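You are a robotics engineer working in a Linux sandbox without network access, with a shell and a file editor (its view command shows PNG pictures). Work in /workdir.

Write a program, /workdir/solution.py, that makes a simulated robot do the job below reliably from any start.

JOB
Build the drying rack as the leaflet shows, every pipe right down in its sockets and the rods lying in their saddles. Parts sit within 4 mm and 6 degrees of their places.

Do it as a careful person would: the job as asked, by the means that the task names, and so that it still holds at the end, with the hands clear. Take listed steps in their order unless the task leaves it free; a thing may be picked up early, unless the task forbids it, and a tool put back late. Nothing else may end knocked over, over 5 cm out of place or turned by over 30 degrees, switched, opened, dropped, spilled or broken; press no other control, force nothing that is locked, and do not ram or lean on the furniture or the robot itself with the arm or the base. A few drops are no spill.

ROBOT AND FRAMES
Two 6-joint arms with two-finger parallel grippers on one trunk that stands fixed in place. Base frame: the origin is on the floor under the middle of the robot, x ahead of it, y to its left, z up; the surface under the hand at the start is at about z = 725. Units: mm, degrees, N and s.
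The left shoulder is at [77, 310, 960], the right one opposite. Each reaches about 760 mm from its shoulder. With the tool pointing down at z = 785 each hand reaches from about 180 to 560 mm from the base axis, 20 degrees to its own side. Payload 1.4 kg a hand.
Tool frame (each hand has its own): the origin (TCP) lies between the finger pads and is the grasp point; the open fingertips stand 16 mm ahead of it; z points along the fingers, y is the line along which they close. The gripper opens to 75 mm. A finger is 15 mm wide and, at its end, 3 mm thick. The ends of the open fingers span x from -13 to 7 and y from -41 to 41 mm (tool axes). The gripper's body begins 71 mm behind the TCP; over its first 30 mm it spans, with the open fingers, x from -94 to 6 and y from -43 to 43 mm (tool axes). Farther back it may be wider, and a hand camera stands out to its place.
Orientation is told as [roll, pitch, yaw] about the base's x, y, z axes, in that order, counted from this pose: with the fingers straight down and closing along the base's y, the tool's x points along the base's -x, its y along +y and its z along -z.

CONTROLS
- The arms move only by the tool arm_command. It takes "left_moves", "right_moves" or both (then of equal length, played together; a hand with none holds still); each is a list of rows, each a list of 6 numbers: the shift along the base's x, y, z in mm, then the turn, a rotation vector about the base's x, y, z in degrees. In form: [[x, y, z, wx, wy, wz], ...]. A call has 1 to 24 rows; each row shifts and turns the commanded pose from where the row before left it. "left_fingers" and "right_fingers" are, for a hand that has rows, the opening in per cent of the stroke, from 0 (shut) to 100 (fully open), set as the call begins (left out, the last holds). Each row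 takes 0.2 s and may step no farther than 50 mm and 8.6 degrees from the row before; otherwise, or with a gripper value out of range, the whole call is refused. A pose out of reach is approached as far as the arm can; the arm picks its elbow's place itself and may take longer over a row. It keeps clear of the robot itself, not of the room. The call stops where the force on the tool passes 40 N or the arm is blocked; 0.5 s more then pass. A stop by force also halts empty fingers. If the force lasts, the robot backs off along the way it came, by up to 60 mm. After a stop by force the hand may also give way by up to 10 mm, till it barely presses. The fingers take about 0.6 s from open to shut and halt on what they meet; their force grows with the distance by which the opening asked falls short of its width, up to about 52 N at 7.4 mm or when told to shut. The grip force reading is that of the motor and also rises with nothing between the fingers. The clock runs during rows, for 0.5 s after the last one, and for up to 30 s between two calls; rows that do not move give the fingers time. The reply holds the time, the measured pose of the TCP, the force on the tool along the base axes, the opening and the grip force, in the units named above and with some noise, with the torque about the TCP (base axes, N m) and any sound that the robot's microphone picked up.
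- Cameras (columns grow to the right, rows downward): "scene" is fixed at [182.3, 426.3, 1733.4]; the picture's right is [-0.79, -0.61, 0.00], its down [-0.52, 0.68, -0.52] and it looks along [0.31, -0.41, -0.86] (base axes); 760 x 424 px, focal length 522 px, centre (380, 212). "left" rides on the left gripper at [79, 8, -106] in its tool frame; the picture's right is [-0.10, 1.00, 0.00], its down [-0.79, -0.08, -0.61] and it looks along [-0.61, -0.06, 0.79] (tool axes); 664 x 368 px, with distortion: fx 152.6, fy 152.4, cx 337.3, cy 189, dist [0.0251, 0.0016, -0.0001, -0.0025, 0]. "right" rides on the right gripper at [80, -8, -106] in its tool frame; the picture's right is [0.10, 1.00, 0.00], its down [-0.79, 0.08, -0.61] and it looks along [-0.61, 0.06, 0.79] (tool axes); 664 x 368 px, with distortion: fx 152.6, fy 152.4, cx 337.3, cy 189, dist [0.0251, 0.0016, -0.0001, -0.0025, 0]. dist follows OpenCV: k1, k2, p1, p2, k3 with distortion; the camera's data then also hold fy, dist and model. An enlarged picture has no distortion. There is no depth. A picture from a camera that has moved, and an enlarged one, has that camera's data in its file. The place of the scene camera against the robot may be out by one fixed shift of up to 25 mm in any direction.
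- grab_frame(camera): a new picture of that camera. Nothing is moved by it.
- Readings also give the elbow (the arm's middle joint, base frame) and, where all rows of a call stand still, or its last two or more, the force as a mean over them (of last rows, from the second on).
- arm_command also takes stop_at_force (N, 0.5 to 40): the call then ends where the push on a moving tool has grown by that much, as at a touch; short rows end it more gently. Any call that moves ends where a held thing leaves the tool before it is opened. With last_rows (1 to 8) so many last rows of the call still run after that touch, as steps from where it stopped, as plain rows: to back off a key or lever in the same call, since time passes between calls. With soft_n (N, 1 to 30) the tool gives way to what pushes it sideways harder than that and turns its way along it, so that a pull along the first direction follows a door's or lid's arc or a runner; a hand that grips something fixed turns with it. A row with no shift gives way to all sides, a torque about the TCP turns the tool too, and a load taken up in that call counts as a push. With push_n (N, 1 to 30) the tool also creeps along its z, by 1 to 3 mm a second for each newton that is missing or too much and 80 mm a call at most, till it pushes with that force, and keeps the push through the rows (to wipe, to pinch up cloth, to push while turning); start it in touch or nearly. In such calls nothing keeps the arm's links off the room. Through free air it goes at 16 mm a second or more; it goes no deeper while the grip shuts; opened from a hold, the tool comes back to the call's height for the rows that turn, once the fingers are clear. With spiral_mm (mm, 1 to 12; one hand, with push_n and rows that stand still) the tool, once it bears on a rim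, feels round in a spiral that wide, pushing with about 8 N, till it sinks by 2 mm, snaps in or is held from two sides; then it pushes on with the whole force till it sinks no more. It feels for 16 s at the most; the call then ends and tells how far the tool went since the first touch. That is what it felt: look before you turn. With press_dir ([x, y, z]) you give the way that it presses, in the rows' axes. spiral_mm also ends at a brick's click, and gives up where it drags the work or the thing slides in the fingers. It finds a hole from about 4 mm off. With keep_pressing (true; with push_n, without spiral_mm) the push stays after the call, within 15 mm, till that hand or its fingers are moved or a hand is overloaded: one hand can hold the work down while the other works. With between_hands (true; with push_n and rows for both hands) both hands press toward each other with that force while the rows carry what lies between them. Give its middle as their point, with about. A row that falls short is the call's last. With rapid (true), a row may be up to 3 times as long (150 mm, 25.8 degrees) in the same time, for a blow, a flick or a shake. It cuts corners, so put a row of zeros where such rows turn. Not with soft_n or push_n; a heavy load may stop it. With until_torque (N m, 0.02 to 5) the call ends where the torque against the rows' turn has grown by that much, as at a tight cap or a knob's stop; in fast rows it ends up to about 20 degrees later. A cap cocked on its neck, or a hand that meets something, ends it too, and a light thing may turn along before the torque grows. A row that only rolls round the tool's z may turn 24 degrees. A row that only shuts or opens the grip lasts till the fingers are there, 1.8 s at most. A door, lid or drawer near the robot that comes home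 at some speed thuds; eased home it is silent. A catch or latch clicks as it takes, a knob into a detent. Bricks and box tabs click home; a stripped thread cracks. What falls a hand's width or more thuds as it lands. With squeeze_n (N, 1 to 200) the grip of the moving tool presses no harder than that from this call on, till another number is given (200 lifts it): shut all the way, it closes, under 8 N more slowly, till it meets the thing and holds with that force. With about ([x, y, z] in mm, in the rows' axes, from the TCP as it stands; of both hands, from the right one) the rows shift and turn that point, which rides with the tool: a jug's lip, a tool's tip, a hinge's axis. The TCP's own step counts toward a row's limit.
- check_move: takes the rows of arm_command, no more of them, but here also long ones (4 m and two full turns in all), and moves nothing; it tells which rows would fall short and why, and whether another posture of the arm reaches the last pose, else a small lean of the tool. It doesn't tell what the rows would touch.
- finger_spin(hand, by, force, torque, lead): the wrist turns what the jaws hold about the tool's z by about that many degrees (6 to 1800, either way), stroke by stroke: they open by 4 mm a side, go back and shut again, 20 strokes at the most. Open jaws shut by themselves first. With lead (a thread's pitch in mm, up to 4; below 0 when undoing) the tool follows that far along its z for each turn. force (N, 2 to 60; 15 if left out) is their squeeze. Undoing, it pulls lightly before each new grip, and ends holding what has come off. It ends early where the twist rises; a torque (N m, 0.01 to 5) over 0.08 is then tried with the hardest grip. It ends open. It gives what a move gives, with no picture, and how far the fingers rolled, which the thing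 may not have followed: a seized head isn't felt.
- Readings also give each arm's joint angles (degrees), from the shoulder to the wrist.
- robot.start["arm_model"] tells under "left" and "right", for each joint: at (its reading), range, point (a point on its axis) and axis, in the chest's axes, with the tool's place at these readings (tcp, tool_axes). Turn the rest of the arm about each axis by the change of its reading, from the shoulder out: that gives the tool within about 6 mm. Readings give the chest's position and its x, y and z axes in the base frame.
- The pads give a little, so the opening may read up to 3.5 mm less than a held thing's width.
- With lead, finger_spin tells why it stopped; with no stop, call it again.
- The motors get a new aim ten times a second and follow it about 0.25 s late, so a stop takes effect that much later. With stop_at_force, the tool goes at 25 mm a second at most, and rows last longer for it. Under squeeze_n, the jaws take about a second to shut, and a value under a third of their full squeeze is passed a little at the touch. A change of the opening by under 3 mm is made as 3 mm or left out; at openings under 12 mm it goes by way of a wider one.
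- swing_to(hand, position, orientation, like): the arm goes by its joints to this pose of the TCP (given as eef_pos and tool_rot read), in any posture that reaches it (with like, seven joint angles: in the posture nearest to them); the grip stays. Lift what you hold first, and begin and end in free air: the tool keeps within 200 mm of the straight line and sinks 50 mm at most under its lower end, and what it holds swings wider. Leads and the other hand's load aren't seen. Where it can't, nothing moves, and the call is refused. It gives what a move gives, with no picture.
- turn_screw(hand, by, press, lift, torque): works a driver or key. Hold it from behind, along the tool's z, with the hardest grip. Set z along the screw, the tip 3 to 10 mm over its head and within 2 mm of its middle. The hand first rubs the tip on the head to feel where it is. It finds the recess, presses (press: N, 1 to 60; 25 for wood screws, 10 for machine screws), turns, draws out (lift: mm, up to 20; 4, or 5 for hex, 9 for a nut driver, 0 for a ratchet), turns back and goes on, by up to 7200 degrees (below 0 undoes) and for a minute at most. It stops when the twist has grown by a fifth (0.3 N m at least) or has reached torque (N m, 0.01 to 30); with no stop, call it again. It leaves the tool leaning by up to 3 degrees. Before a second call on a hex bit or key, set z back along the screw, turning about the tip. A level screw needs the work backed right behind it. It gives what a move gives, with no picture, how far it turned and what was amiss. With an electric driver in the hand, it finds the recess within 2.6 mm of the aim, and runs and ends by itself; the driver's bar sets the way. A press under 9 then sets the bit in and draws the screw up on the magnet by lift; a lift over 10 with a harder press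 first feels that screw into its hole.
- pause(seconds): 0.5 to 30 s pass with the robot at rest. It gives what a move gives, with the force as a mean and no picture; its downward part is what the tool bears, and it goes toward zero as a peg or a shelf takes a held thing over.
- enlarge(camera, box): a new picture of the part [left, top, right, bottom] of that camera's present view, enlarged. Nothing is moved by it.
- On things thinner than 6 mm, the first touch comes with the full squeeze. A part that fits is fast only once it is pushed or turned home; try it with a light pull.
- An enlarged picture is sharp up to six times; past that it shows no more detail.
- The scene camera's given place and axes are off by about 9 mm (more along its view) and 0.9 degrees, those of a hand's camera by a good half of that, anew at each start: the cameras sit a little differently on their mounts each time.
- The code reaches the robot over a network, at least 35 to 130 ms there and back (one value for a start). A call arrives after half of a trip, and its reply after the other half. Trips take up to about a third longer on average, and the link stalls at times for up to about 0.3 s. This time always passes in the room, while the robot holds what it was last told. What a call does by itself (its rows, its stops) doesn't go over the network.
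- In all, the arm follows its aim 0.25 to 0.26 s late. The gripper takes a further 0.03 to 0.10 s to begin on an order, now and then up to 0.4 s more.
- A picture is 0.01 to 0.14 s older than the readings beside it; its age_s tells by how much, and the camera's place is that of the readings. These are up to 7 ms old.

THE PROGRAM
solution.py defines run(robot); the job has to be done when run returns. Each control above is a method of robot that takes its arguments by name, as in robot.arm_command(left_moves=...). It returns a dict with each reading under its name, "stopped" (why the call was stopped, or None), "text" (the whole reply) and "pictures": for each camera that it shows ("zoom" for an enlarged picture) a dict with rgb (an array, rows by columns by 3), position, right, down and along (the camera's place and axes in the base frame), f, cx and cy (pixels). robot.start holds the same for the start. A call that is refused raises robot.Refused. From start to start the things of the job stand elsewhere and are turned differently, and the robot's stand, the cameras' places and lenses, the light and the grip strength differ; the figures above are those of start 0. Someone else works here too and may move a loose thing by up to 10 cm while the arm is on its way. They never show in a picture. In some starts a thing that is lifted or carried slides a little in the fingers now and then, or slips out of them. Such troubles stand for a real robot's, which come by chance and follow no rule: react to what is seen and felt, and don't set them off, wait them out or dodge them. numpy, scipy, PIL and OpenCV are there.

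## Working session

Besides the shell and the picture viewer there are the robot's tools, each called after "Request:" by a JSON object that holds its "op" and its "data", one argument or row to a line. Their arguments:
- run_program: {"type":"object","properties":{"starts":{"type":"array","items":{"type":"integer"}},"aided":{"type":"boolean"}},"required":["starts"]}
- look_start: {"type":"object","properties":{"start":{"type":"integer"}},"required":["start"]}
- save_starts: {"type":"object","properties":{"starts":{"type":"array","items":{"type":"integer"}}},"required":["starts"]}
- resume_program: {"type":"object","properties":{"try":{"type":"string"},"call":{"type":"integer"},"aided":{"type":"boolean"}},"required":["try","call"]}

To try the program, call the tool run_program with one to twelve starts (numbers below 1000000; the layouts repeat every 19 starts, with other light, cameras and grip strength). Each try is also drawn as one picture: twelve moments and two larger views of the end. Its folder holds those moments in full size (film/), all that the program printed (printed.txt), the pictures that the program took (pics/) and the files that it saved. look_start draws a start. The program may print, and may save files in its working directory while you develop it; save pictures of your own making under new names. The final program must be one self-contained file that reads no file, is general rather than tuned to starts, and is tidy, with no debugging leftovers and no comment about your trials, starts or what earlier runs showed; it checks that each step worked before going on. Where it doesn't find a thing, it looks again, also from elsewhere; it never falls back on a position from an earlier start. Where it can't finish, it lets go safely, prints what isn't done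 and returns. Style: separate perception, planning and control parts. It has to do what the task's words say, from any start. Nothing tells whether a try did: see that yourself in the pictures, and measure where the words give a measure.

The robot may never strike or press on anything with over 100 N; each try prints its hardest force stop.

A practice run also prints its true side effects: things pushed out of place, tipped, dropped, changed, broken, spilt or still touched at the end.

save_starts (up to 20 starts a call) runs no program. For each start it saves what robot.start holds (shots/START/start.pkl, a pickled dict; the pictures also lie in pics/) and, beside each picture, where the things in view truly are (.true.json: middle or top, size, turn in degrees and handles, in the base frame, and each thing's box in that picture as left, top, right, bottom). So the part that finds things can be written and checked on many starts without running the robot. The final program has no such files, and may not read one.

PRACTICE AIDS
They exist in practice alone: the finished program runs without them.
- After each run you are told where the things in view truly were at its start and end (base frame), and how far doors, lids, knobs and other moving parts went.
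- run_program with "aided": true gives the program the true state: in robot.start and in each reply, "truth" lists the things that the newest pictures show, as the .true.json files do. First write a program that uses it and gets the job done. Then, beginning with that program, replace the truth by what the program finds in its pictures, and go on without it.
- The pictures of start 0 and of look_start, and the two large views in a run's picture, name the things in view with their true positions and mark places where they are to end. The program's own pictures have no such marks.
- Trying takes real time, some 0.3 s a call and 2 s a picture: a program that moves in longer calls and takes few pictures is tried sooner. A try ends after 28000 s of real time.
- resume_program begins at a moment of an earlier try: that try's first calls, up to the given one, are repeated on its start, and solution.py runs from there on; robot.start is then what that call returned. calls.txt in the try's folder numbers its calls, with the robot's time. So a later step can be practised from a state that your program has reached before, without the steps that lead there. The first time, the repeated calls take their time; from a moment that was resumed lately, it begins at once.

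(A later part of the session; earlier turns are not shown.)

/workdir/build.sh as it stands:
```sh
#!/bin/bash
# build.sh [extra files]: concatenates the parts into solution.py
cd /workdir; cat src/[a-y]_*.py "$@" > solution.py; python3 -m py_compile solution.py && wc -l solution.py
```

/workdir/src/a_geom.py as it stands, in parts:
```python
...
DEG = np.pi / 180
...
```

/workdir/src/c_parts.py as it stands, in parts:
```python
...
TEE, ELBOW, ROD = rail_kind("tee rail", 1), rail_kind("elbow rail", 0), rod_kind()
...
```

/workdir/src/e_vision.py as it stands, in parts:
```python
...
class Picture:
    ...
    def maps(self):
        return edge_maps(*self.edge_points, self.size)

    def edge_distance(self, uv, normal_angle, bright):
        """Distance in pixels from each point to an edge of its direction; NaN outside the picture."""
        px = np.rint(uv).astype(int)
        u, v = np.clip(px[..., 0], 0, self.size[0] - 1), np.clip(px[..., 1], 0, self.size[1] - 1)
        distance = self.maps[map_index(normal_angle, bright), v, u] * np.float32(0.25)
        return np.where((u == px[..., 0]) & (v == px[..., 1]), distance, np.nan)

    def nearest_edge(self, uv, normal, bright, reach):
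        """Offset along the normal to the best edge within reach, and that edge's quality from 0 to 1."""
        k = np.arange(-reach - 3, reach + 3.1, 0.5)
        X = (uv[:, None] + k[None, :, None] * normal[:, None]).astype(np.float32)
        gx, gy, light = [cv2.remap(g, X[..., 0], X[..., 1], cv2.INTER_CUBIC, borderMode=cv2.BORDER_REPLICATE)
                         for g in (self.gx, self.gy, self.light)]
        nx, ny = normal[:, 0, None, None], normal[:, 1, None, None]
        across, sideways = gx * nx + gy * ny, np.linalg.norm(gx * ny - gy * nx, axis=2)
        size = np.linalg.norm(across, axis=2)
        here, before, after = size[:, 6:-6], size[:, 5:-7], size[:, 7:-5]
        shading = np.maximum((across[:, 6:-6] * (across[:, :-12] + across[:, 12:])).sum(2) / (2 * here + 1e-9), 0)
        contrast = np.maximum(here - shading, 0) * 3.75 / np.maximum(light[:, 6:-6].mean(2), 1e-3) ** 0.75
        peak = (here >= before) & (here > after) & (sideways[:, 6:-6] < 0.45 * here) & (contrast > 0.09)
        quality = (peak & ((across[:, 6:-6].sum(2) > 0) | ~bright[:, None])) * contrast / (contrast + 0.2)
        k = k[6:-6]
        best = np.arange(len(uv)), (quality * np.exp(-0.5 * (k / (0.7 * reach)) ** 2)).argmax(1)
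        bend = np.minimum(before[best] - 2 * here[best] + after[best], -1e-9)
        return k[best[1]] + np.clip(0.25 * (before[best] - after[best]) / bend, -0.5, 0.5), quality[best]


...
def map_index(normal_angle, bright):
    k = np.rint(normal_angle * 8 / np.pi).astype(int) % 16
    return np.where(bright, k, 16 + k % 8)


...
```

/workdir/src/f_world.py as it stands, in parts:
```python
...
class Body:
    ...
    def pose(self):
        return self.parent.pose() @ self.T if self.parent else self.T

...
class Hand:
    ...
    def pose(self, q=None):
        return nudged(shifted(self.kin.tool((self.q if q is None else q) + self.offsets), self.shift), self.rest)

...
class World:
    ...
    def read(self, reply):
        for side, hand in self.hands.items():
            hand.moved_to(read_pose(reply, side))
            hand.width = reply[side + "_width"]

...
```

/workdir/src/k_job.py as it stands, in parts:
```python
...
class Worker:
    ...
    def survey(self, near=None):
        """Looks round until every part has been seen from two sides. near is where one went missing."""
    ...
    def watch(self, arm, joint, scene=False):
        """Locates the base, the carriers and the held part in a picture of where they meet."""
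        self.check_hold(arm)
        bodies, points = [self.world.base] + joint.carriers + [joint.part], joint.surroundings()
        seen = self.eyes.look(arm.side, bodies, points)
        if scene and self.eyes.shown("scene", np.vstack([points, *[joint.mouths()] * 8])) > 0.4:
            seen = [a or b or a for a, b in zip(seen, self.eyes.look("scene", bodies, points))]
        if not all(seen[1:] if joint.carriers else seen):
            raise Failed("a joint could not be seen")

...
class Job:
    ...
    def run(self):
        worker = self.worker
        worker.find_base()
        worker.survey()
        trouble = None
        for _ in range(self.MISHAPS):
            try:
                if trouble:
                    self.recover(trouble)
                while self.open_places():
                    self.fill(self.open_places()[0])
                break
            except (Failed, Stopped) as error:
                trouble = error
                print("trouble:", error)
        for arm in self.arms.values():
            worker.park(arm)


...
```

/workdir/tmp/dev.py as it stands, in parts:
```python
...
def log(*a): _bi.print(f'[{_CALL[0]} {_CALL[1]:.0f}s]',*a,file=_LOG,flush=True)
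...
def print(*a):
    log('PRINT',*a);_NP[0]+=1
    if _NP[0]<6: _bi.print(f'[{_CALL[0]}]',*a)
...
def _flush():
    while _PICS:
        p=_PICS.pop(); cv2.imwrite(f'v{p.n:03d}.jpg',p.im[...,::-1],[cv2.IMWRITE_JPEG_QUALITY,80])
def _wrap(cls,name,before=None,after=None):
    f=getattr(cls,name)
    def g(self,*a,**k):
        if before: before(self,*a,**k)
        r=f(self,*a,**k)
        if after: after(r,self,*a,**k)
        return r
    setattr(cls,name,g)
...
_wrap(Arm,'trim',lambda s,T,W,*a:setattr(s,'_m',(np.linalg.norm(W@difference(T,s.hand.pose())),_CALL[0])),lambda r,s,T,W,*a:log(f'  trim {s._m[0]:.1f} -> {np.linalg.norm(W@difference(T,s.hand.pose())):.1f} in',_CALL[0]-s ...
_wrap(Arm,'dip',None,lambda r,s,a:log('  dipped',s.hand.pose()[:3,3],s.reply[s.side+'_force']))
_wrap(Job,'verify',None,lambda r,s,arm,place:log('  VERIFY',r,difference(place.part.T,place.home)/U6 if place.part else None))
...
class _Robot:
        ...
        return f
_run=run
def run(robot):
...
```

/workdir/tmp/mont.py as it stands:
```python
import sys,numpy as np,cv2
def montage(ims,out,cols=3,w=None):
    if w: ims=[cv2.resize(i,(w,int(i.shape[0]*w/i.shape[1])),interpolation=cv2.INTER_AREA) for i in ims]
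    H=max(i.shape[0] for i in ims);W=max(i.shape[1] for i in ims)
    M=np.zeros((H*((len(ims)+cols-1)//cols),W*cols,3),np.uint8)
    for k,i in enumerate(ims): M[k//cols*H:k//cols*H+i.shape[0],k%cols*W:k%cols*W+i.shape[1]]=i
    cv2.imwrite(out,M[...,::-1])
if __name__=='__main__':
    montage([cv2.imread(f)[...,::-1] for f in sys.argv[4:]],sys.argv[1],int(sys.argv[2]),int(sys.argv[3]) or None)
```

```bash
cd /workdir && grep -l spiral tmp/*.py; sed -n '/SURVEYED/,$p' runs/013_start2/log.txt | grep -E "PICK|INSERT|LOWER|->|VERIFY|picked|PRINT" | grep -v trim | cut -c1-150 | head -40;  grep -A12 "PICK" runs/013_start2/log.txt | cut -c1-150 | head -12; grep -B8 "went missing" runs/013_start9/log.txt | cut -c1-150 | head -9
```

```text
tmp/exp1.py
[60 264s] PICK left long pipe#11 [595.9 262.1 794.6] lean 30 grip [14.8  0.  31.7]
[66 282s] PRINT trouble: a long pipe went missing
[71 304s] PICK left long pipe#23 [596.4 261.7 794.6] lean 30 grip [14.8 -0.  31.7]
[79 334s]   picked w 19.8 [15.4 -0.3 32. ]
[79 334s] INSERT left long pipe [-120.   -80.    77.5] [597.1  99.7 802.5]
[110 374s]   LOWER lean 32 [-1.2  0.4  3.8] [15.2 -0.2 32.3]
[111 375s]   -> False [-1.9  0.5 -0.4] [-1.7, -0.2, 0.9]
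[132 400s]   LOWER lean 31 [ 1.9 -0.8  5.3] [15.1 -0.2 32.4]
[133 401s]   -> False [-0.9  0.2 -1.6] [-0.7, 0.3, 0.2]
[164 439s]   LOWER lean 32 [-3.2 -0.3  2.7] [15.1 -0.1 32.5]
[165 441s]   -> False [-4.   0.7 -0. ] [-3.0, 0.2, 1.1]
[196 479s]   LOWER lean 34 [ 2.  -0.1  3.9] [15.2 -0.1 32.4]
[197 480s]   -> False [ 0.4  0.6 -1.7] [-1.4, -1.1, 0.5]
[228 519s]   LOWER lean 35 [ 1.9 -0.6  4.9] [15.3 -0.1 32.3]
[234 527s]   -> True [ -0.5  -0.5 -18.9] [1.8, -0.7, 2.5]
[238 531s]   VERIFY None [ 0.5 -0.4  0.8  0.  -0.  -0. ]
[238 531s] PICK left long pipe#9 [539.4 243.7 794.6] lean 40 grip [-3.  0.  1.]
[248 548s]   picked w 20.0 [-2.7  0.   2. ]
[248 548s] INSERT left long pipe [-120.    80.    77.5] [588.9 -60.1 802.5]
[280 591s]   LOWER lean 47 [-0.4  0.   3.2] [-3.  -0.   2.1]
[281 593s]   -> False [-1.7  0.7  0.4] [-1.4, 0.7, 0.8]
[312 631s]   LOWER lean 46 [-1.  -0.   1.8] [-3.  -0.   2.3]
[313 633s]   -> False [-1.2  0.7 -0.3] [-0.4, 0.5, -0.4]
[344 671s]   LOWER lean 46 [-3.   0.3  2.5] [-3.2 -0.   2. ]
[345 673s]   -> False [-3.6  0.1  0.6] [-0.4, 0.4, 1.2]
[376 711s]   LOWER lean 46 [0.6 0.  1.3] [-3.5 -0.   1.8]
[377 712s]   -> False [-0.  -0.1 -0.3] [-0.2, -0.1, 0.4]
[408 751s]   LOWER lean 48 [-0.2 -1.2  3.5] [-3.1 -0.   2.2]
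[409 752s]   -> False [-1.5 -0.9  0.4] [-0.9, 0.5, 0.6]
[440 791s]   LOWER lean 45 [1.4 2.2 3.1] [-3.3 -0.   2.8]
[441 793s]   -> False [1.6 1.7 0.9] [-1.6, 1.2, 2.7]
[472 831s]   LOWER lean 45 [ 0.8 -0.3  3.3] [-3.2 -0.   2.6]
[473 832s]   -> False [0.2 0.5 0.2] [0.3, -0.7, 0.4]
[474 834s] PRINT trouble: the part did not go in
[475 836s] INSERT left long pipe [-120.    80.    77.5] [589.2 -60.3 802.5]
[506 874s]   LOWER lean 46 [-1.2  0.5  2.2] [-3.1 -0.   2.7]
[507 876s]   -> False [-1.5  0.1  0.5] [0.5, -0.3, 0.2]
[538 914s]   LOWER lean 47 [-0.5 -0.4  3.8] [-3.1 -0.1  2.9]
[539 915s]   -> False [-0.6  0.  -0.1] [1.4, -0.2, 1.2]
[570 954s]   LOWER lean 48 [-0.5 -0.9  4.5] [-3.2 -0.1  2.6]
[60 264s] PICK left long pipe#11 [595.9 262.1 794.6] lean 30 grip [14.8  0.  31.7]
[64 281s]    v30 l f412 long pipe#11 s0.79 w0.64 n122 sh0.77 z1.1 d[-0.4 -1.4  0.8 -0.1  0.1 -0. ]
[66 282s]    v31 l f391 long pipe#11 s0.33 w0.30 n97 sh0.58 z3.2 d[ 1.1  1.7 -0.4 -0.1  0.   0. ]
[66 282s]    v31 l f391 long pipe#11? s0.34 w0.32 n98 sh0.57 z0.3 d[ 0.2  2.3 -0.   0.   0.  -0. ]
[66 282s]    FORGET long pipe#11 [596.  261.9 794.6]
[66 282s] PRINT trouble: a long pipe went missing
[66 282s] RECOVER Lost('a long pipe went missing')   File "solution.py", line 1884, in fill     worker.pick(arm, part, part.pose() @ grip)     ~~~~~~~
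[68 287s] SURVEY (array([596. , 261.9, 725. ]),)
[69 287s]    v32 s f748 base s0.78 w0.76 n103 sh0.39 z0.5 d[-0.1  0.4  0.4 -0.   0.  -0. ]
[69 287s]    v32 s f748 long pipe#9 s0.78 w0.62 n28 sh0.41 z0.0 d[-0.  0.  0.  0.  0.  0.]
[69 287s]    v32 s f748 long pipe#10 s0.89 w0.80 n68 sh1.00 z0.3 d[ 0.2 -0.2 -0.3 -0.  -0.  -0. ]
[69 287s]    v32 s f748 long pipe#12 s0.86 w0.72 n68 sh1.00 z0.3 d[ 0.2 -0.1 -0.1 -0.  -0.  -0. ]
[128 225s]    v37 l f412 long pipe#10 s0.81 w0.68 n141 sh0.81 z0.5 d[ 0.   0.1  1.1 -0.1  0.1 -0. ]
[128 225s]   VERIFY None [ 0.  -0.   1.   0.1  0.1 -0. ]
[128 225s] PICK left long pipe#11 [542.8 335.2 794.6] lean 0 grip [-3.   0.  26.5]
[131 235s]    v38 l f584 long pipe#11 s0.47 w0.39 n212 sh1.00 z2.4 d[-2.2 -0.1 -0.9  0.9  0.2 -0. ]
[131 235s]    v38 l f584 long pipe#11? s0.47 w0.39 n212 sh1.00 z1.9 d[-2.3 -0.2 -0.7  0.9  0.2  0.2]
[133 237s]    v39 l f515 long pipe#11 s0.35 w0.32 n216 sh1.00 z1.0 d[-0.4  0.4 -0.1  0.2  0.1  0. ]
[133 237s]    v39 l f515 long pipe#11? s0.35 w0.32 n216 sh1.00 z0.8 d[-0.4  0.4 -0.2  0.2  0.1  0.2]
[133 237s]    FORGET long pipe#11 [542.4 335.1 794.6]
[133 237s] PRINT trouble: a long pipe went missing
```

```bash
cd /workdir && sed -n '/\[248 548s\] INSERT/,/\[345 673s\]/p' runs/013_start2/log.txt | cut -c1-150; cd runs/013_start2; python3 ../../tmp/mont.py ../../tmp/m.png 2 664 v031.jpg ../013_start9/v039.jpg v066.jpg v067.jpg v068.jpg v069.jpg
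```

```text
[248 548s] INSERT left long pipe [-120.    80.    77.5] [588.9 -60.1 802.5]
[251 555s]    v67 l f262 base s0.83 w0.82 n119 sh0.22 z1.8 d[ 0.6 -2.1  0.5 -0.4  0.   0.2]
[251 555s]    v67 l f262 long pipe#9 s0.85 w0.83 n43 sh0.41 z0.1 d[ 0.1 -0.  -0.  -0.  -0.   0. ]
[252 555s]    v68 s f2487 base s0.77 w0.73 n139 sh0.21 z0.3 d[ 0.   0.1  0.  -0.  -0.  -0. ]
[252 555s]    v68 s f2487 long pipe#9 s0.87 w0.82 n45 sh0.28 z0.4 d[ 0.4 -0.1  0.   0.1  0.3 -0. ]
[254 557s]    v69 l f270 base s0.81 w0.80 n125 sh0.19 z0.7 d[ 0.1 -0.4 -0.3 -0.1  0.  -0. ]
[254 557s]    v69 l f270 long pipe#9 s0.76 w0.68 n45 sh0.41 z0.2 d[ 0. -0.  0.  0. -0. -0.]
[262 568s]   trim 6.1 -> 3.4 in 8
[263 568s]    v70 l f270 base s0.84 w0.77 n137 sh0.20 z3.0 d[-0.3 -1.8  1.6 -0.2 -0.  -0.1]
[263 568s]    v70 l f270 long pipe#9 s0.61 w0.61 n45 sh0.41 z0.4 d[ 0.1 -0.1  0.1 -0.  -0.  -0. ]
[271 580s]   trim 4.9 -> 5.2 in 8
[272 580s]    v71 l f274 base s0.85 w0.81 n146 sh0.20 z1.8 d[ 0.9  0.5  0.3 -0.1 -0.1  0.1]
[272 580s]    v71 l f274 long pipe#9 s0.54 w0.54 n33 sh0.30 z0.2 d[-0. -0. -0. -0.  0. -0.]
[272 580s]    v71 l f274 long pipe#9? s0.54 w0.54 n43 sh0.39 z0.4 d[-0.3  0.2  3.   0.2  0.3 -0. ]
[280 591s]   trim 6.0 -> 6.6 in 8
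[280 591s]   LOWER lean 47 [-0.4  0.   3.2] [-3.  -0.   2.1]
[281 593s]   dipped [578.  -53.5 821.7] [-1.4, 0.7, 0.8]
[281 593s]   -> False [-1.7  0.7  0.4] [-1.4, 0.7, 0.8]
[283 595s]    v72 l f243 base s0.80 w0.79 n126 sh0.26 z0.9 d[-0.  -0.5 -0.3 -0.2  0.1  0.2]
[283 595s]    v72 l f243 long pipe#9 s0.76 w0.68 n39 sh0.41 z0.2 d[ 0.  -0.  -0.2 -0.  -0.   0. ]
[284 595s]    v73 s f2395 base s0.79 w0.77 n155 sh0.24 z0.2 d[ 0.  -0.  -0.1 -0.  -0.  -0. ]
[284 595s]    v73 s f2395 long pipe#9 s0.93 w0.82 n43 sh0.28 z0.2 d[ 0.   0.2  0.3  0.1  0.2 -0. ]
[286 597s]    v74 l f268 base s0.82 w0.74 n134 sh0.21 z0.8 d[ 0.3 -0.3  0.1 -0.1 -0.   0. ]
[286 597s]    v74 l f268 long pipe#9 s0.70 w0.60 n43 sh0.41 z0.1 d[ 0. -0.  0. -0. -0. -0.]
[294 609s]   trim 6.4 -> 2.8 in 8
[295 609s]    v75 l f271 base s0.86 w0.85 n134 sh0.19 z1.8 d[ 0.5 -0.5  1.1 -0.2 -0.   0. ]
[295 609s]    v75 l f271 long pipe#9 s0.65 w0.65 n33 sh0.30 z0.1 d[ 0. -0. -0. -0.  0. -0.]
[303 620s]   trim 4.0 -> 4.3 in 8
[304 620s]    v76 l f274 base s0.86 w0.78 n140 sh0.19 z1.5 d[-0.2 -0.8  0.5 -0.2 -0.  -0. ]
[304 620s]    v76 l f274 long pipe#9 s0.57 w0.57 n33 sh0.30 z0.2 d[-0. -0. -0. -0.  0. -0.]
[304 620s]    v76 l f274 long pipe#9? s0.58 w0.58 n33 sh0.30 z0.1 d[-0.1  0.  -0.   0.1  0.1 -0. ]
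[312 631s]   trim 4.8 -> 6.1 in 8
[312 631s]   LOWER lean 46 [-1.  -0.   1.8] [-3.  -0.   2.3]
[313 633s]   dipped [579.5 -54.  821.3] [-0.4, 0.5, -0.4]
[313 633s]   -> False [-1.2  0.7 -0.3] [-0.4, 0.5, -0.4]
[315 635s]    v77 l f237 base s0.82 w0.82 n122 sh0.26 z1.1 d[-0.6 -0.1 -0.6 -0.1  0.2  0.2]
[315 635s]    v77 l f237 long pipe#9 s0.77 w0.69 n38 sh0.40 z0.1 d[ 0.  -0.  -0.1 -0.  -0.1 -0. ]
[316 635s]    v78 s f2374 base s0.77 w0.73 n160 sh0.25 z0.4 d[-0.1  0.3  0.3  0.  -0.  -0. ]
[316 635s]    v78 s f2374 long pipe#9 s0.98 w0.98 n41 sh0.27 z0.7 d[-0.4  0.8  0.6  0.3  0.4  0. ]
[318 637s]    v79 l f272 base s0.84 w0.82 n133 sh0.19 z1.9 d[ 0.1 -1.3  0.5 -0.2 -0.  -0.1]
[318 637s]    v79 l f272 long pipe#9 s0.81 w0.81 n31 sh0.28 z0.1 d[ 0. -0. -0.  0. -0. -0.]
[326 648s]   trim 3.0 -> 2.4 in 8
[327 648s]    v80 l f270 base s0.84 w0.83 n133 sh0.19 z2.1 d[-0.  -1.2  0.8 -0.1 -0.1 -0.1]
[327 648s]    v80 l f270 long pipe#9 s0.80 w0.76 n44 sh0.40 z0.8 d[ 0.2 -0.1  0.2  0.  -0.   0. ]
[335 660s]   trim 3.3 -> 3.7 in 8
[336 660s]    v81 l f274 base s0.85 w0.80 n139 sh0.19 z1.5 d[ 0.5  0.3  0.6 -0.1 -0.1  0.1]
[336 660s]    v81 l f274 long pipe#9 s0.52 w0.31 n45 sh0.41 z0.2 d[ 0.1 -0.   0.   0.  -0.   0. ]
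[336 660s]    v81 l f274 long pipe#9? s0.51 w0.32 n44 sh0.40 z0.1 d[ 0.2 -0.1  0.  -0.1 -0.1  0. ]
[344 671s]   trim 4.4 -> 5.5 in 8
[344 671s]   LOWER lean 46 [-3.   0.3  2.5] [-3.2 -0.   2. ]
[345 673s]   dipped [578.2 -55.3 822. ] [-0.4, 0.4, 1.2]
```

View /workdir/tmp/m.png

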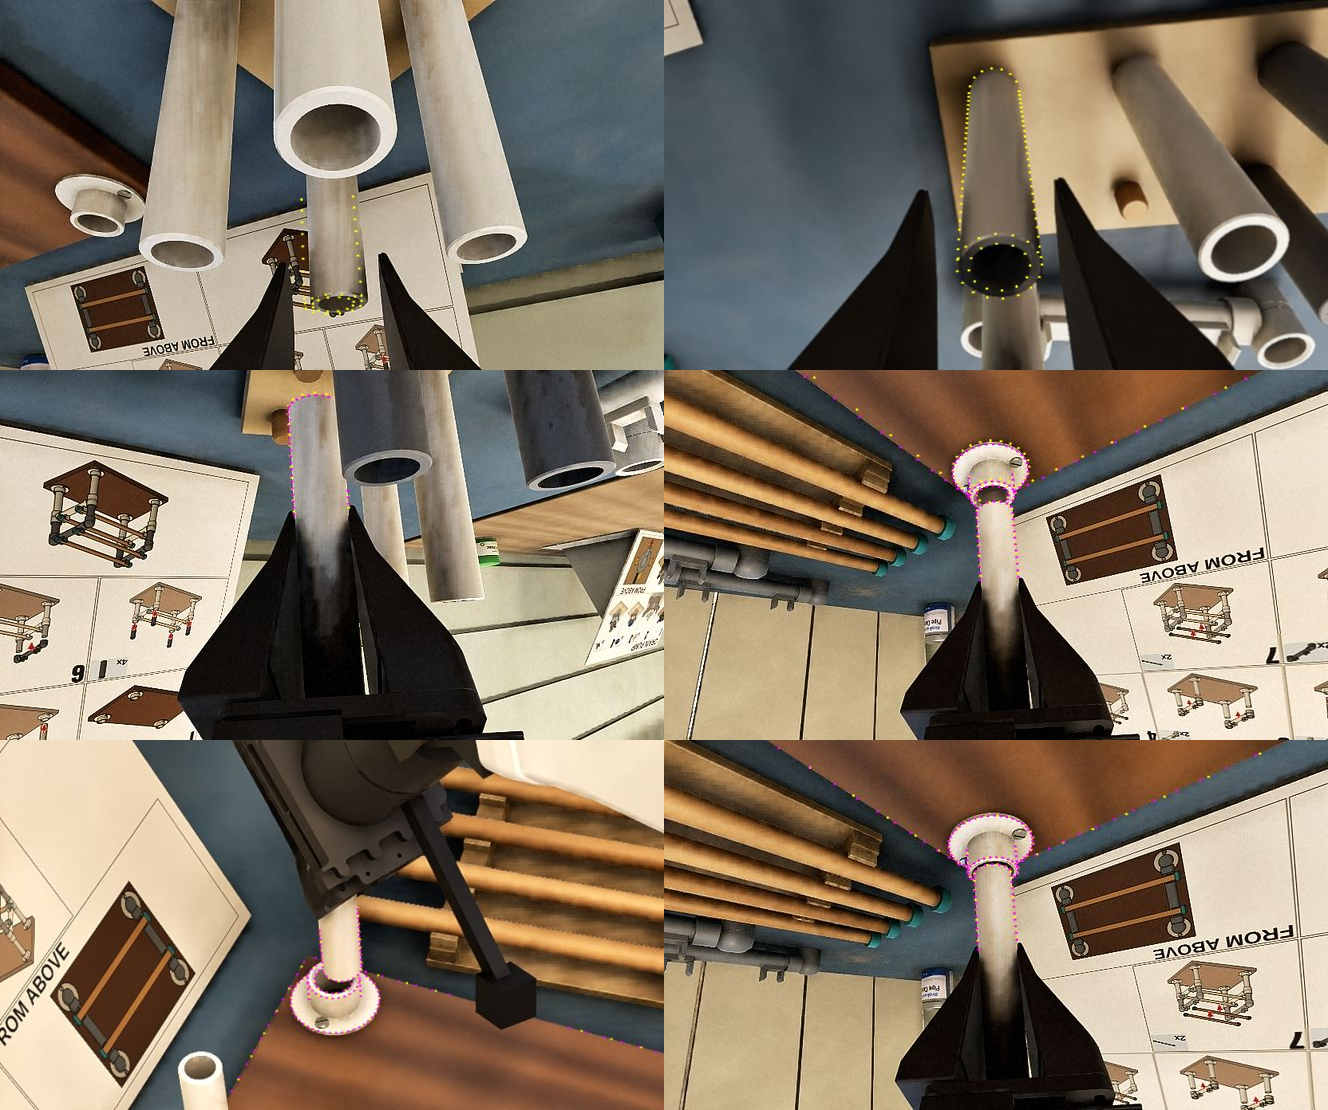

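```bash
cd /workdir && grep -n -B3 -A3 spiral tmp/exp1.py; grep -l -i "spiral" runs/*/printed.txt runs/*/calls.txt; grep -i -h -A2 "spiral\|felt\|first touch" runs/00[2-6]*/printed.txt | cut -c1-600 | head -20; sed -n 372,379p runs/013_start2/calls.txt | cut -c1-200
```

```text
36-            for F in (5,10,15,20,25,30):
37-                L.send([L.pushing(L.hand.q,-EZ*F,part.pose()[:3,3])]*4);print(F,'err',err(),row(L,'b'))
38-        else:
39:            r=robot.arm_command(left_moves=[[0]*6]*6,push_n=20,spiral_mm=4,press_dir=[0,0,-1]);L.take(r);print(r['text']);print('err',err(),row(L))
40-        print(L.reply['text'][-300:])
41-        B.eyes.look('left',[w.base,part],sock());print('err',err())
42-        L.take(robot.swing_to(hand='left',position=L.reply['left_eef_pos'],orientation=L.reply['left_tool_rot'])) if k==2 else None
the left tool went since the first touch: [0.6, 0.4, -0.1]
chest position: [0.1, -0.1, 959.9]
chest axes: [[1.0, 0.0, 0.0001], [0.0, 1.0, 0.0], [-0.0001, 0.0, 1.0]]
--
the left tool went since the first touch: [0.6, 0.4, -0.1]
chest position: [0.1, -0.1, 959.9]
chest axes: [[1.0, 0.0, 0.0001], [0.0, 1.0, 0.0], [-0.0001, 0.0, 1.0]]
372 705.3 s arm_command
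373 706.7 s arm_command
374 708.1 s arm_command
375 709.5 s arm_command
376 710.9 s arm_command
377 712.4 s arm_command
378 714.2 s arm_command
379 714.3 s enlarge
```

```bash
cd /workdir && cat > solution.py <<'E'
def show(r):
    print(r['time_s'],r['left_eef_pos'],r['left_tool_rot'],r['left_force'],r['left_width'],r['stopped'],[l for l in r['text'].split('\n') if 'touch' in l or 'sound' in l or 'sank' in l or 'felt' in l])
def run(robot):
    show(robot.start); print(list(robot.start.keys())[-8:])
    robot.enlarge(camera='scene',box=[330,150,460,230])
    r=robot.arm_command(left_moves=[[0]*6]*5,push_n=10,spiral_mm=4,press_dir=[0,0,-1]);show(r);print(r['text'][:300])
    r=robot.arm_command(left_moves=[[0]*6]*5);show(r)
    r=robot.arm_command(left_moves=[[0]*6]*5,push_n=10,press_dir=[0,0,-1]);show(r)
    r=robot.arm_command(left_moves=[[0]*6]*5);show(r)
E
```

```text
(no output)
```

Request:
{"op": "resume_program", "data": {
  "try": "013_start2",
  "call": 377
}}

```text
start 2: the program ran to its end; ended at 735 s after 5 calls; force stops 0; side effects: rack long post1 is still touched; rack long post1 does not stay where it was left; picture: runs/014_start2/film.png
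truly, at the start (base frame, mm): drying rack base middle [471.0, 25.0, 745.0], turned -3.0 degrees; long pipe middle [521.0, 297.0, 794.0], turned -73.0 degrees; long pipe middle [537.0, 243.0, 794.0], turned -73.0 degrees; long pipe middle [578.0, 315.0, 794.0], turned -73.0 degrees; long pipe middle [595.0, 261.0, 794.0], turned -73.0 degrees; tee rail middle [440.0, 412.0, 750.0], turned -86.0 degrees; drying rod middle [474.0, -141.0, 748.0], turned 3.0 degrees; tee rail middle [434.0, 533.0, 750.0], turned -123.0 degrees; drying rod middle [476.0, -181.0, 748.0], turned 3.0 degrees; short pipe middle [406.0, 261.0, 779.0], turned -73.0 degrees; short pipe middle [423.0, 208.0, 779.0], turned -73.0 degrees; short pipe middle [464.0, 279.0, 779.0], turned -73.0 degrees; short pipe middle [480.0, 225.0, 779.0], turned -73.0 degrees; elbow rail middle [438.0, -325.0, 750.0], turned -93.0 degrees; drying rod middle [478.0, -221.0, 748.0], turned 3.0 degrees; elbow rail middle [528.0, -407.0, 750.0], turned -95.0 degrees
truly, at the end (base frame, mm): drying rack base middle [472.0, 25.0, 745.0], turned -3.0 degrees; long pipe middle [521.0, 297.0, 794.0], turned -73.0 degrees; long pipe middle [584.0, -59.0, 819.0], turned -144.0 degrees; long pipe middle [578.0, 314.0, 794.0], turned -73.0 degrees; long pipe middle [595.0, 99.0, 802.0], turned -65.0 degrees; tee rail middle [440.0, 412.0, 750.0], turned -86.0 degrees; drying rod middle [474.0, -141.0, 748.0], turned 3.0 degrees; tee rail middle [434.0, 533.0, 750.0], turned -123.0 degrees; drying rod middle [476.0, -181.0, 748.0], turned 3.0 degrees; short pipe middle [406.0, 261.0, 779.0], turned -73.0 degrees; short pipe middle [423.0, 208.0, 779.0], turned -73.0 degrees; short pipe middle [463.0, 279.0, 779.0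], turned -73.0 degrees; short pipe middle [480.0, 225.0, 779.0], turned -73.0 degrees; elbow rail middle [438.0, -325.0, 750.0], turned -93.0 degrees; drying rod middle [478.0, -221.0, 748.0], turned 3.0 degrees; elbow rail middle [528.0, -407.0, 750.0], turned -95.0 degrees
712.4 [579.6, -61.0, 828.2] [-2.0, -47.6, -30.3] [-0.4, 0.3, 1.1] 20.0 None []
['right_grasp_force', 'right_joint angles', 'right_elbow', "left joints allow a turn about the tool's z of", 'chest position', 'chest axes', 'pictures', 'arm_model']
730.5 [581.2, -59.3, 825.1] [-3.2, -47.3, -30.0] [-9.0, 4.3, 7.5] 20.0 None ['the left tool went since the first touch: [0.1, 0.2, -0.9]']
time_s: 730.5
left_eef_pos: [581.2, -59.3, 825.1]
left_tool_rot: [-3.2, -47.3, -30.0]
left_force: [-9.0, 4.3, 7.5]
left_mean force: [-5.59, 3.07, 8.15]
left_torque: [0.1, 0.2, -0.05]
left_width: 20.0
left_grasp_force: 59.6
left_joint angles: [34.4, 58.8, 0.0, 62.7, 11.2, 90.0, 3.0]
left_elbow: [262.
732.1 [581.2, -59.4, 825.1] [-3.2, -47.2, -30.0] [-8.1, 5.0, 7.6] 20.0 None []
733.7 [581.4, -59.4, 824.9] [-3.2, -47.3, -30.1] [-6.0, 3.9, 8.8] 20.0 None []
735.2 [581.4, -59.4, 824.8] [-3.2, -47.3, -30.1] [-6.7, 3.3, 9.7] 20.0 None []
```

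```bash
cd /workdir && grep -il "dither" tmp/*.py; python3 - <<'E'
p='tmp/dev.py';s=open(p).read()
s=s[:s.index("_run=run")]+'''
def _known():
    g={k:v for k,v in globals().items() if isinstance(v,(type,Kind,Shape)) and not k.startswith('_') and getattr(v,'__module__',__name__)==__name__}
    for k in ('LONG','SHORT','TEE','ELBOW','ROD'):
        g[k+'.shape']=globals()[k].shape
    g['cradle']=ROD.rests[0].holder;g['robot']=_W[0];g['way_out']=way_out
    return g
class _P(pickle.Pickler):
    def persistent_id(self,o):
        if isinstance(o,np.ndarray) and o.dtype==np.uint8 and o.ndim==3: return 'rgb %d %d'%o.shape[:2]
        return self.ids.get(id(o))
class _U(pickle.Unpickler):
    def persistent_load(self,k): return np.zeros((*map(int,k.split()[1:]),3),np.uint8) if k.startswith('rgb ') else _known()[k]
_JOB=[None]
def _save(*a,**k):
    with open(f's{_CALL[0]}.pkl','wb') as f:
        p=_P(f);p.ids={id(v):k for k,v in _known().items()};p.dump((_JOB[0],_CALL,_N))
def _load(path):
    job,c,n=_U(open(path,'rb')).load();_CALL[:]=c;_N[:]=n;_JOB[0]=job
    return job
_wrap(Job,'__init__',lambda s,r:_JOB.__setitem__(0,s))
_wrap(Job,'fill',_save);_wrap(Worker,'insert',_save)
_run=run
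def run(robot):
    _W[0]=_Robot(robot)
    try:
        if 'RESUME' in globals(): globals().get('experiment',lambda j:j.build())(_load('/workdir/runs/'+RESUME))
        else: _run(_W[0])
    except Exception:
        log(_tb.format_exc());_bi.print(_tb.format_exc()[-150:])
    finally:
        _flush();log('END cpu',round(_time.process_time()))
'''
s=s.replace("_wrap(Arm,'dip'","""_wrap(Arm,'pulse',lambda s,step:setattr(s,'_q',s.hand.q.copy()),lambda r,s,step:log('      pulse',np.array2string(step/DEG,precision=2),np.array2string((s.hand.q-s._q)/DEG,precision=2),s.hand.pose()[:3,3],s.reply[s.side+'_force']))
_wrap(Arm,'dip'""")
open(p,'w').write(s)
p='src/k_job.py';s=open(p).read()
s=s.replace('''        worker.survey()
        trouble = None
''','''        worker.survey()
        self.build()

    def build(self):
        worker, trouble = self.worker, None
''')
s=s.replace('''        if not all(seen[1:] if joint.carriers else seen):
''','''        if False in seen:
''')
open(p,'w').write(s)
p='src/e_vision.py';s=open(p).read()
s=s.replace('''quality = (peak & ((across[:, 6:-6].sum(2) > 0) | ~bright[:, None])) * contrast / (contrast + 0.2)''','''quality = peak * np.where((across[:, 6:-6].sum(2) > 0) | ~bright[:, None], 1, 0.6) * contrast / (contrast + 0.2)''')
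s=s.replace('''        distance = self.maps[map_index(normal_angle, bright), v, u] * np.float32(0.25)
''','''        distance = np.minimum(self.maps[map_index(normal_angle, bright), v, u] * np.float32(0.25),
                              self.maps[map_index(normal_angle, False), v, u] * np.float32(0.25) + 1)
''')
open(p,'w').write(s)
E
./build.sh tmp/dev.py
```

```text
2030 solution.py
```

Request:
{"op": "run_program", "data": {
  "starts": [1,2,3,9]
}}

```text
start 1: the program ran to its end; ended at 1658 s after 1045 calls; force stops 0; side effects: none; picture: runs/015_start1/film.png
truly, at the start (base frame, mm): drying rack base middle [507.0, 4.0, 745.0], turned -89.0 degrees; long pipe middle [449.0, 260.0, 794.0], turned -95.0 degrees; long pipe middle [445.0, 204.0, 794.0], turned -95.0 degrees; long pipe middle [509.0, 255.0, 794.0], turned -95.0 degrees; long pipe middle [504.0, 200.0, 794.0], turned -95.0 degrees; tee rail middle [337.0, 331.0, 750.0], turned -94.0 degrees; drying rod middle [381.0, -207.0, 748.0], turned 0.0 degrees; tee rail middle [329.0, 476.0, 750.0], turned -107.0 degrees; drying rod middle [381.0, -247.0, 748.0], turned 0.0 degrees; short pipe middle [330.0, 270.0, 779.0], turned -95.0 degrees; short pipe middle [325.0, 214.0, 779.0], turned -95.0 degrees; short pipe middle [389.0, 265.0, 779.0], turned -95.0 degrees; short pipe middle [385.0, 209.0, 779.0], turned -95.0 degrees; elbow rail middle [496.0, -502.0, 750.0], turned -85.0 degrees; drying rod middle [381.0, -287.0, 748.0], turned 0.0 degrees; elbow rail middle [465.0, -406.0, 750.0], turned -105.0 degrees
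truly, at the end (base frame, mm): drying rack base middle [507.0, 4.0, 745.0], turned -89.0 degrees; long pipe middle [429.0, -116.0, 802.0], turned 150.0 degrees; long pipe middle [589.0, -115.0, 802.0], turned -180.0 degrees; long pipe middle [426.0, 124.0, 802.0], turned 120.0 degrees; long pipe middle [586.0, 125.0, 802.0], turned -150.0 degrees; tee rail middle [506.0, 125.0, 865.0], turned -90.0 degrees; drying rod middle [548.0, 6.0, 883.0], turned 91.0 degrees; tee rail middle [509.0, -116.0, 865.0], turned -90.0 degrees; drying rod middle [468.0, 6.0, 883.0], turned 91.0 degrees; short pipe middle [426.0, 125.0, 906.0], turned 151.0 degrees; short pipe middle [589.0, -115.0, 906.0], turned -159.0 degrees; short pipe middle [586.0, 126.0, 906.0], turned 152.0 degrees; short pipe middle [429.0, -116.0, 906.0], turned 141.0 degrees; elbow rail middle [510.0, -116.0, 954.0], turned -90.0 degrees; drying rod middle [468.0, 4.0, 972.0], turned 91.0 degrees; elbow rail middle [506.0, 125.0, 954.0], turned -90.0 degrees

start 2: the program ran to its end; ended at 683 s after 404 calls; force stops 0; side effects: rack long post0 is still touched; picture: runs/015_start2/film.png
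truly, at the start (base frame, mm): drying rack base middle [471.0, 25.0, 745.0], turned -3.0 degrees; long pipe middle [521.0, 297.0, 794.0], turned -73.0 degrees; long pipe middle [537.0, 243.0, 794.0], turned -73.0 degrees; long pipe middle [578.0, 315.0, 794.0], turned -73.0 degrees; long pipe middle [595.0, 261.0, 794.0], turned -73.0 degrees; tee rail middle [440.0, 412.0, 750.0], turned -86.0 degrees; drying rod middle [474.0, -141.0, 748.0], turned 3.0 degrees; tee rail middle [434.0, 533.0, 750.0], turned -123.0 degrees; drying rod middle [476.0, -181.0, 748.0], turned 3.0 degrees; short pipe middle [406.0, 261.0, 779.0], turned -73.0 degrees; short pipe middle [423.0, 208.0, 779.0], turned -73.0 degrees; short pipe middle [464.0, 279.0, 779.0], turned -73.0 degrees; short pipe middle [480.0, 225.0, 779.0], turned -73.0 degrees; elbow rail middle [438.0, -325.0, 750.0], turned -93.0 degrees; drying rod middle [478.0, -221.0, 748.0], turned 3.0 degrees; elbow rail middle [528.0, -407.0, 750.0], turned -95.0 degrees
truly, at the end (base frame, mm): drying rack base middle [471.0, 25.0, 745.0], turned -3.0 degrees; long pipe middle [172.0, 498.0, 1029.0], turned -2.0 degrees; long pipe middle [537.0, 243.0, 794.0], turned -73.0 degrees; long pipe middle [578.0, 314.0, 794.0], turned -73.0 degrees; long pipe middle [596.0, 99.0, 802.0], turned -103.0 degrees; tee rail middle [440.0, 412.0, 750.0], turned -86.0 degrees; drying rod middle [474.0, -141.0, 748.0], turned 3.0 degrees; tee rail middle [434.0, 533.0, 750.0], turned -123.0 degrees; drying rod middle [476.0, -181.0, 748.0], turned 3.0 degrees; short pipe middle [406.0, 261.0, 779.0], turned -73.0 degrees; short pipe middle [423.0, 207.0, 779.0], turned -73.0 degrees; short pipe middle [463.0, 279.0, 779.0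], turned -73.0 degrees; short pipe middle [480.0, 225.0, 779.0], turned -73.0 degrees; elbow rail middle [438.0, -325.0, 750.0], turned -93.0 degrees; drying rod middle [478.0, -221.0, 748.0], turned 3.0 degrees; elbow rail middle [528.0, -407.0, 750.0], turned -95.0 degrees
[399] trouble: the part did not go in
[400] trouble: the place cannot be reached with this grip
[401] trouble: the place cannot be reached with this grip
[402] trouble: the place cannot be reached with this grip

start 3: the program ran to its end; ended at 1335 s after 898 calls; force stops 0; side effects: rack long post0 is still touched; picture: runs/015_start3/film.png
truly, at the start (base frame, mm): drying rack base middle [391.0, -11.0, 745.0], turned -89.0 degrees; long pipe middle [417.0, 242.0, 794.0], turned -93.0 degrees; long pipe middle [414.0, 186.0, 794.0], turned -93.0 degrees; long pipe middle [477.0, 239.0, 794.0], turned -93.0 degrees; long pipe middle [474.0, 183.0, 794.0], turned -93.0 degrees; tee rail middle [418.0, 325.0, 750.0], turned -96.0 degrees; drying rod middle [415.0, -200.0, 748.0], turned 0.0 degrees; tee rail middle [471.0, 435.0, 750.0], turned -89.0 degrees; drying rod middle [415.0, -240.0, 748.0], turned 0.0 degrees; short pipe middle [297.0, 249.0, 779.0], turned -93.0 degrees; short pipe middle [294.0, 193.0, 779.0], turned -93.0 degrees; short pipe middle [357.0, 246.0, 779.0], turned -93.0 degrees; short pipe middle [354.0, 190.0, 779.0], turned -93.0 degrees; elbow rail middle [398.0, -391.0, 750.0], turned -89.0 degrees; drying rod middle [415.0, -280.0, 748.0], turned 0.0 degrees; elbow rail middle [380.0, -488.0, 750.0], turned -64.0 degrees
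truly, at the end (base frame, mm): drying rack base middle [391.0, -11.0, 745.0], turned -89.0 degrees; long pipe middle [206.0, 552.0, 1029.0], turned 58.0 degrees; long pipe middle [414.0, 186.0, 794.0], turned -93.0 degrees; long pipe middle [477.0, 239.0, 794.0], turned -93.0 degrees; long pipe middle [474.0, 183.0, 794.0], turned -93.0 degrees; tee rail middle [418.0, 325.0, 750.0], turned -96.0 degrees; drying rod middle [415.0, -200.0, 748.0], turned 0.0 degrees; tee rail middle [471.0, 435.0, 750.0], turned -89.0 degrees; drying rod middle [415.0, -240.0, 748.0], turned 0.0 degrees; short pipe middle [297.0, 249.0, 779.0], turned -93.0 degrees; short pipe middle [294.0, 193.0, 779.0], turned -93.0 degrees; short pipe middle [357.0, 246.0, 779.0], turned -93.0 degrees; short pipe middle [354.0, 190.0, 779.0], turned -93.0 degrees; elbow rail middle [398.0, -391.0, 750.0], turned -89.0 degrees; drying rod middle [415.0, -280.0, 748.0], turned 0.0 degrees; elbow rail middle [380.0, -488.0, 750.0], turned -64.0 degrees
[289] trouble: the part did not go in
[508] trouble: the part did not go in
[702] trouble: the part did not go in
[896] trouble: the part did not go in

start 9: the program ran to its end; ended at 1241 s after 823 calls; force stops 0; side effects: rack short post2 is still touched; picture: runs/015_start9/film.png
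truly, at the start (base frame, mm): drying rack base middle [483.0, 98.0, 745.0], turned -80.0 degrees; long pipe middle [480.0, 388.0, 794.0], turned -88.0 degrees; long pipe middle [482.0, 332.0, 794.0], turned -88.0 degrees; long pipe middle [540.0, 390.0, 794.0], turned -88.0 degrees; long pipe middle [542.0, 334.0, 794.0], turned -88.0 degrees; tee rail middle [258.0, 374.0, 750.0], turned 9.0 degrees; drying rod middle [480.0, -102.0, 748.0], turned 0.0 degrees; tee rail middle [472.0, 465.0, 750.0], turned 83.0 degrees; drying rod middle [480.0, -142.0, 748.0], turned 0.0 degrees; short pipe middle [360.0, 383.0, 779.0], turned -88.0 degrees; short pipe middle [362.0, 327.0, 779.0], turned -88.0 degrees; short pipe middle [420.0, 386.0, 779.0], turned -88.0 degrees; short pipe middle [422.0, 330.0, 779.0], turned -88.0 degrees; elbow rail middle [471.0, -312.0, 750.0], turned 63.0 degrees; drying rod middle [480.0, -182.0, 748.0], turned 0.0 degrees; elbow rail middle [485.0, -433.0, 750.0], turned -75.0 degrees
truly, at the end (base frame, mm): drying rack base middle [483.0, 98.0, 745.0], turned -80.0 degrees; long pipe middle [583.0, -7.0, 802.0], turned -110.0 degrees; long pipe middle [365.0, 10.0, 750.0], turned -118.0 degrees; long pipe middle [384.0, 201.0, 803.0], turned 62.0 degrees; long pipe middle [541.0, 230.0, 803.0], turned -105.0 degrees; tee rail middle [462.0, 215.0, 865.0], turned -80.0 degrees; drying rod middle [442.0, 102.0, 825.0], turned 100.0 degrees; tee rail middle [429.0, 75.0, 757.0], turned -27.0 degrees; drying rod middle [480.0, -142.0, 748.0], turned 0.0 degrees; short pipe middle [359.0, 383.0, 779.0], turned -88.0 degrees; short pipe middle [362.0, 327.0, 779.0], turned -88.0 degrees; short pipe middle [201.0, 550.0, 1019.0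], turned 37.0 degrees; short pipe middle [421.0, 330.0, 779.0], turned -88.0 degrees; elbow rail middle [471.0, -312.0, 750.0], turned 63.0 degrees; drying rod middle [480.0, -182.0, 748.0], turned 0.0 degrees; elbow rail middle [485.0, -433.0, 750.0], turned -75.0 degrees
[386] trouble: the part did not go in
[775] trouble: a joint could not be seen
[798] trouble: a joint could not be seen
[821] trouble: a joint could not be seen
```

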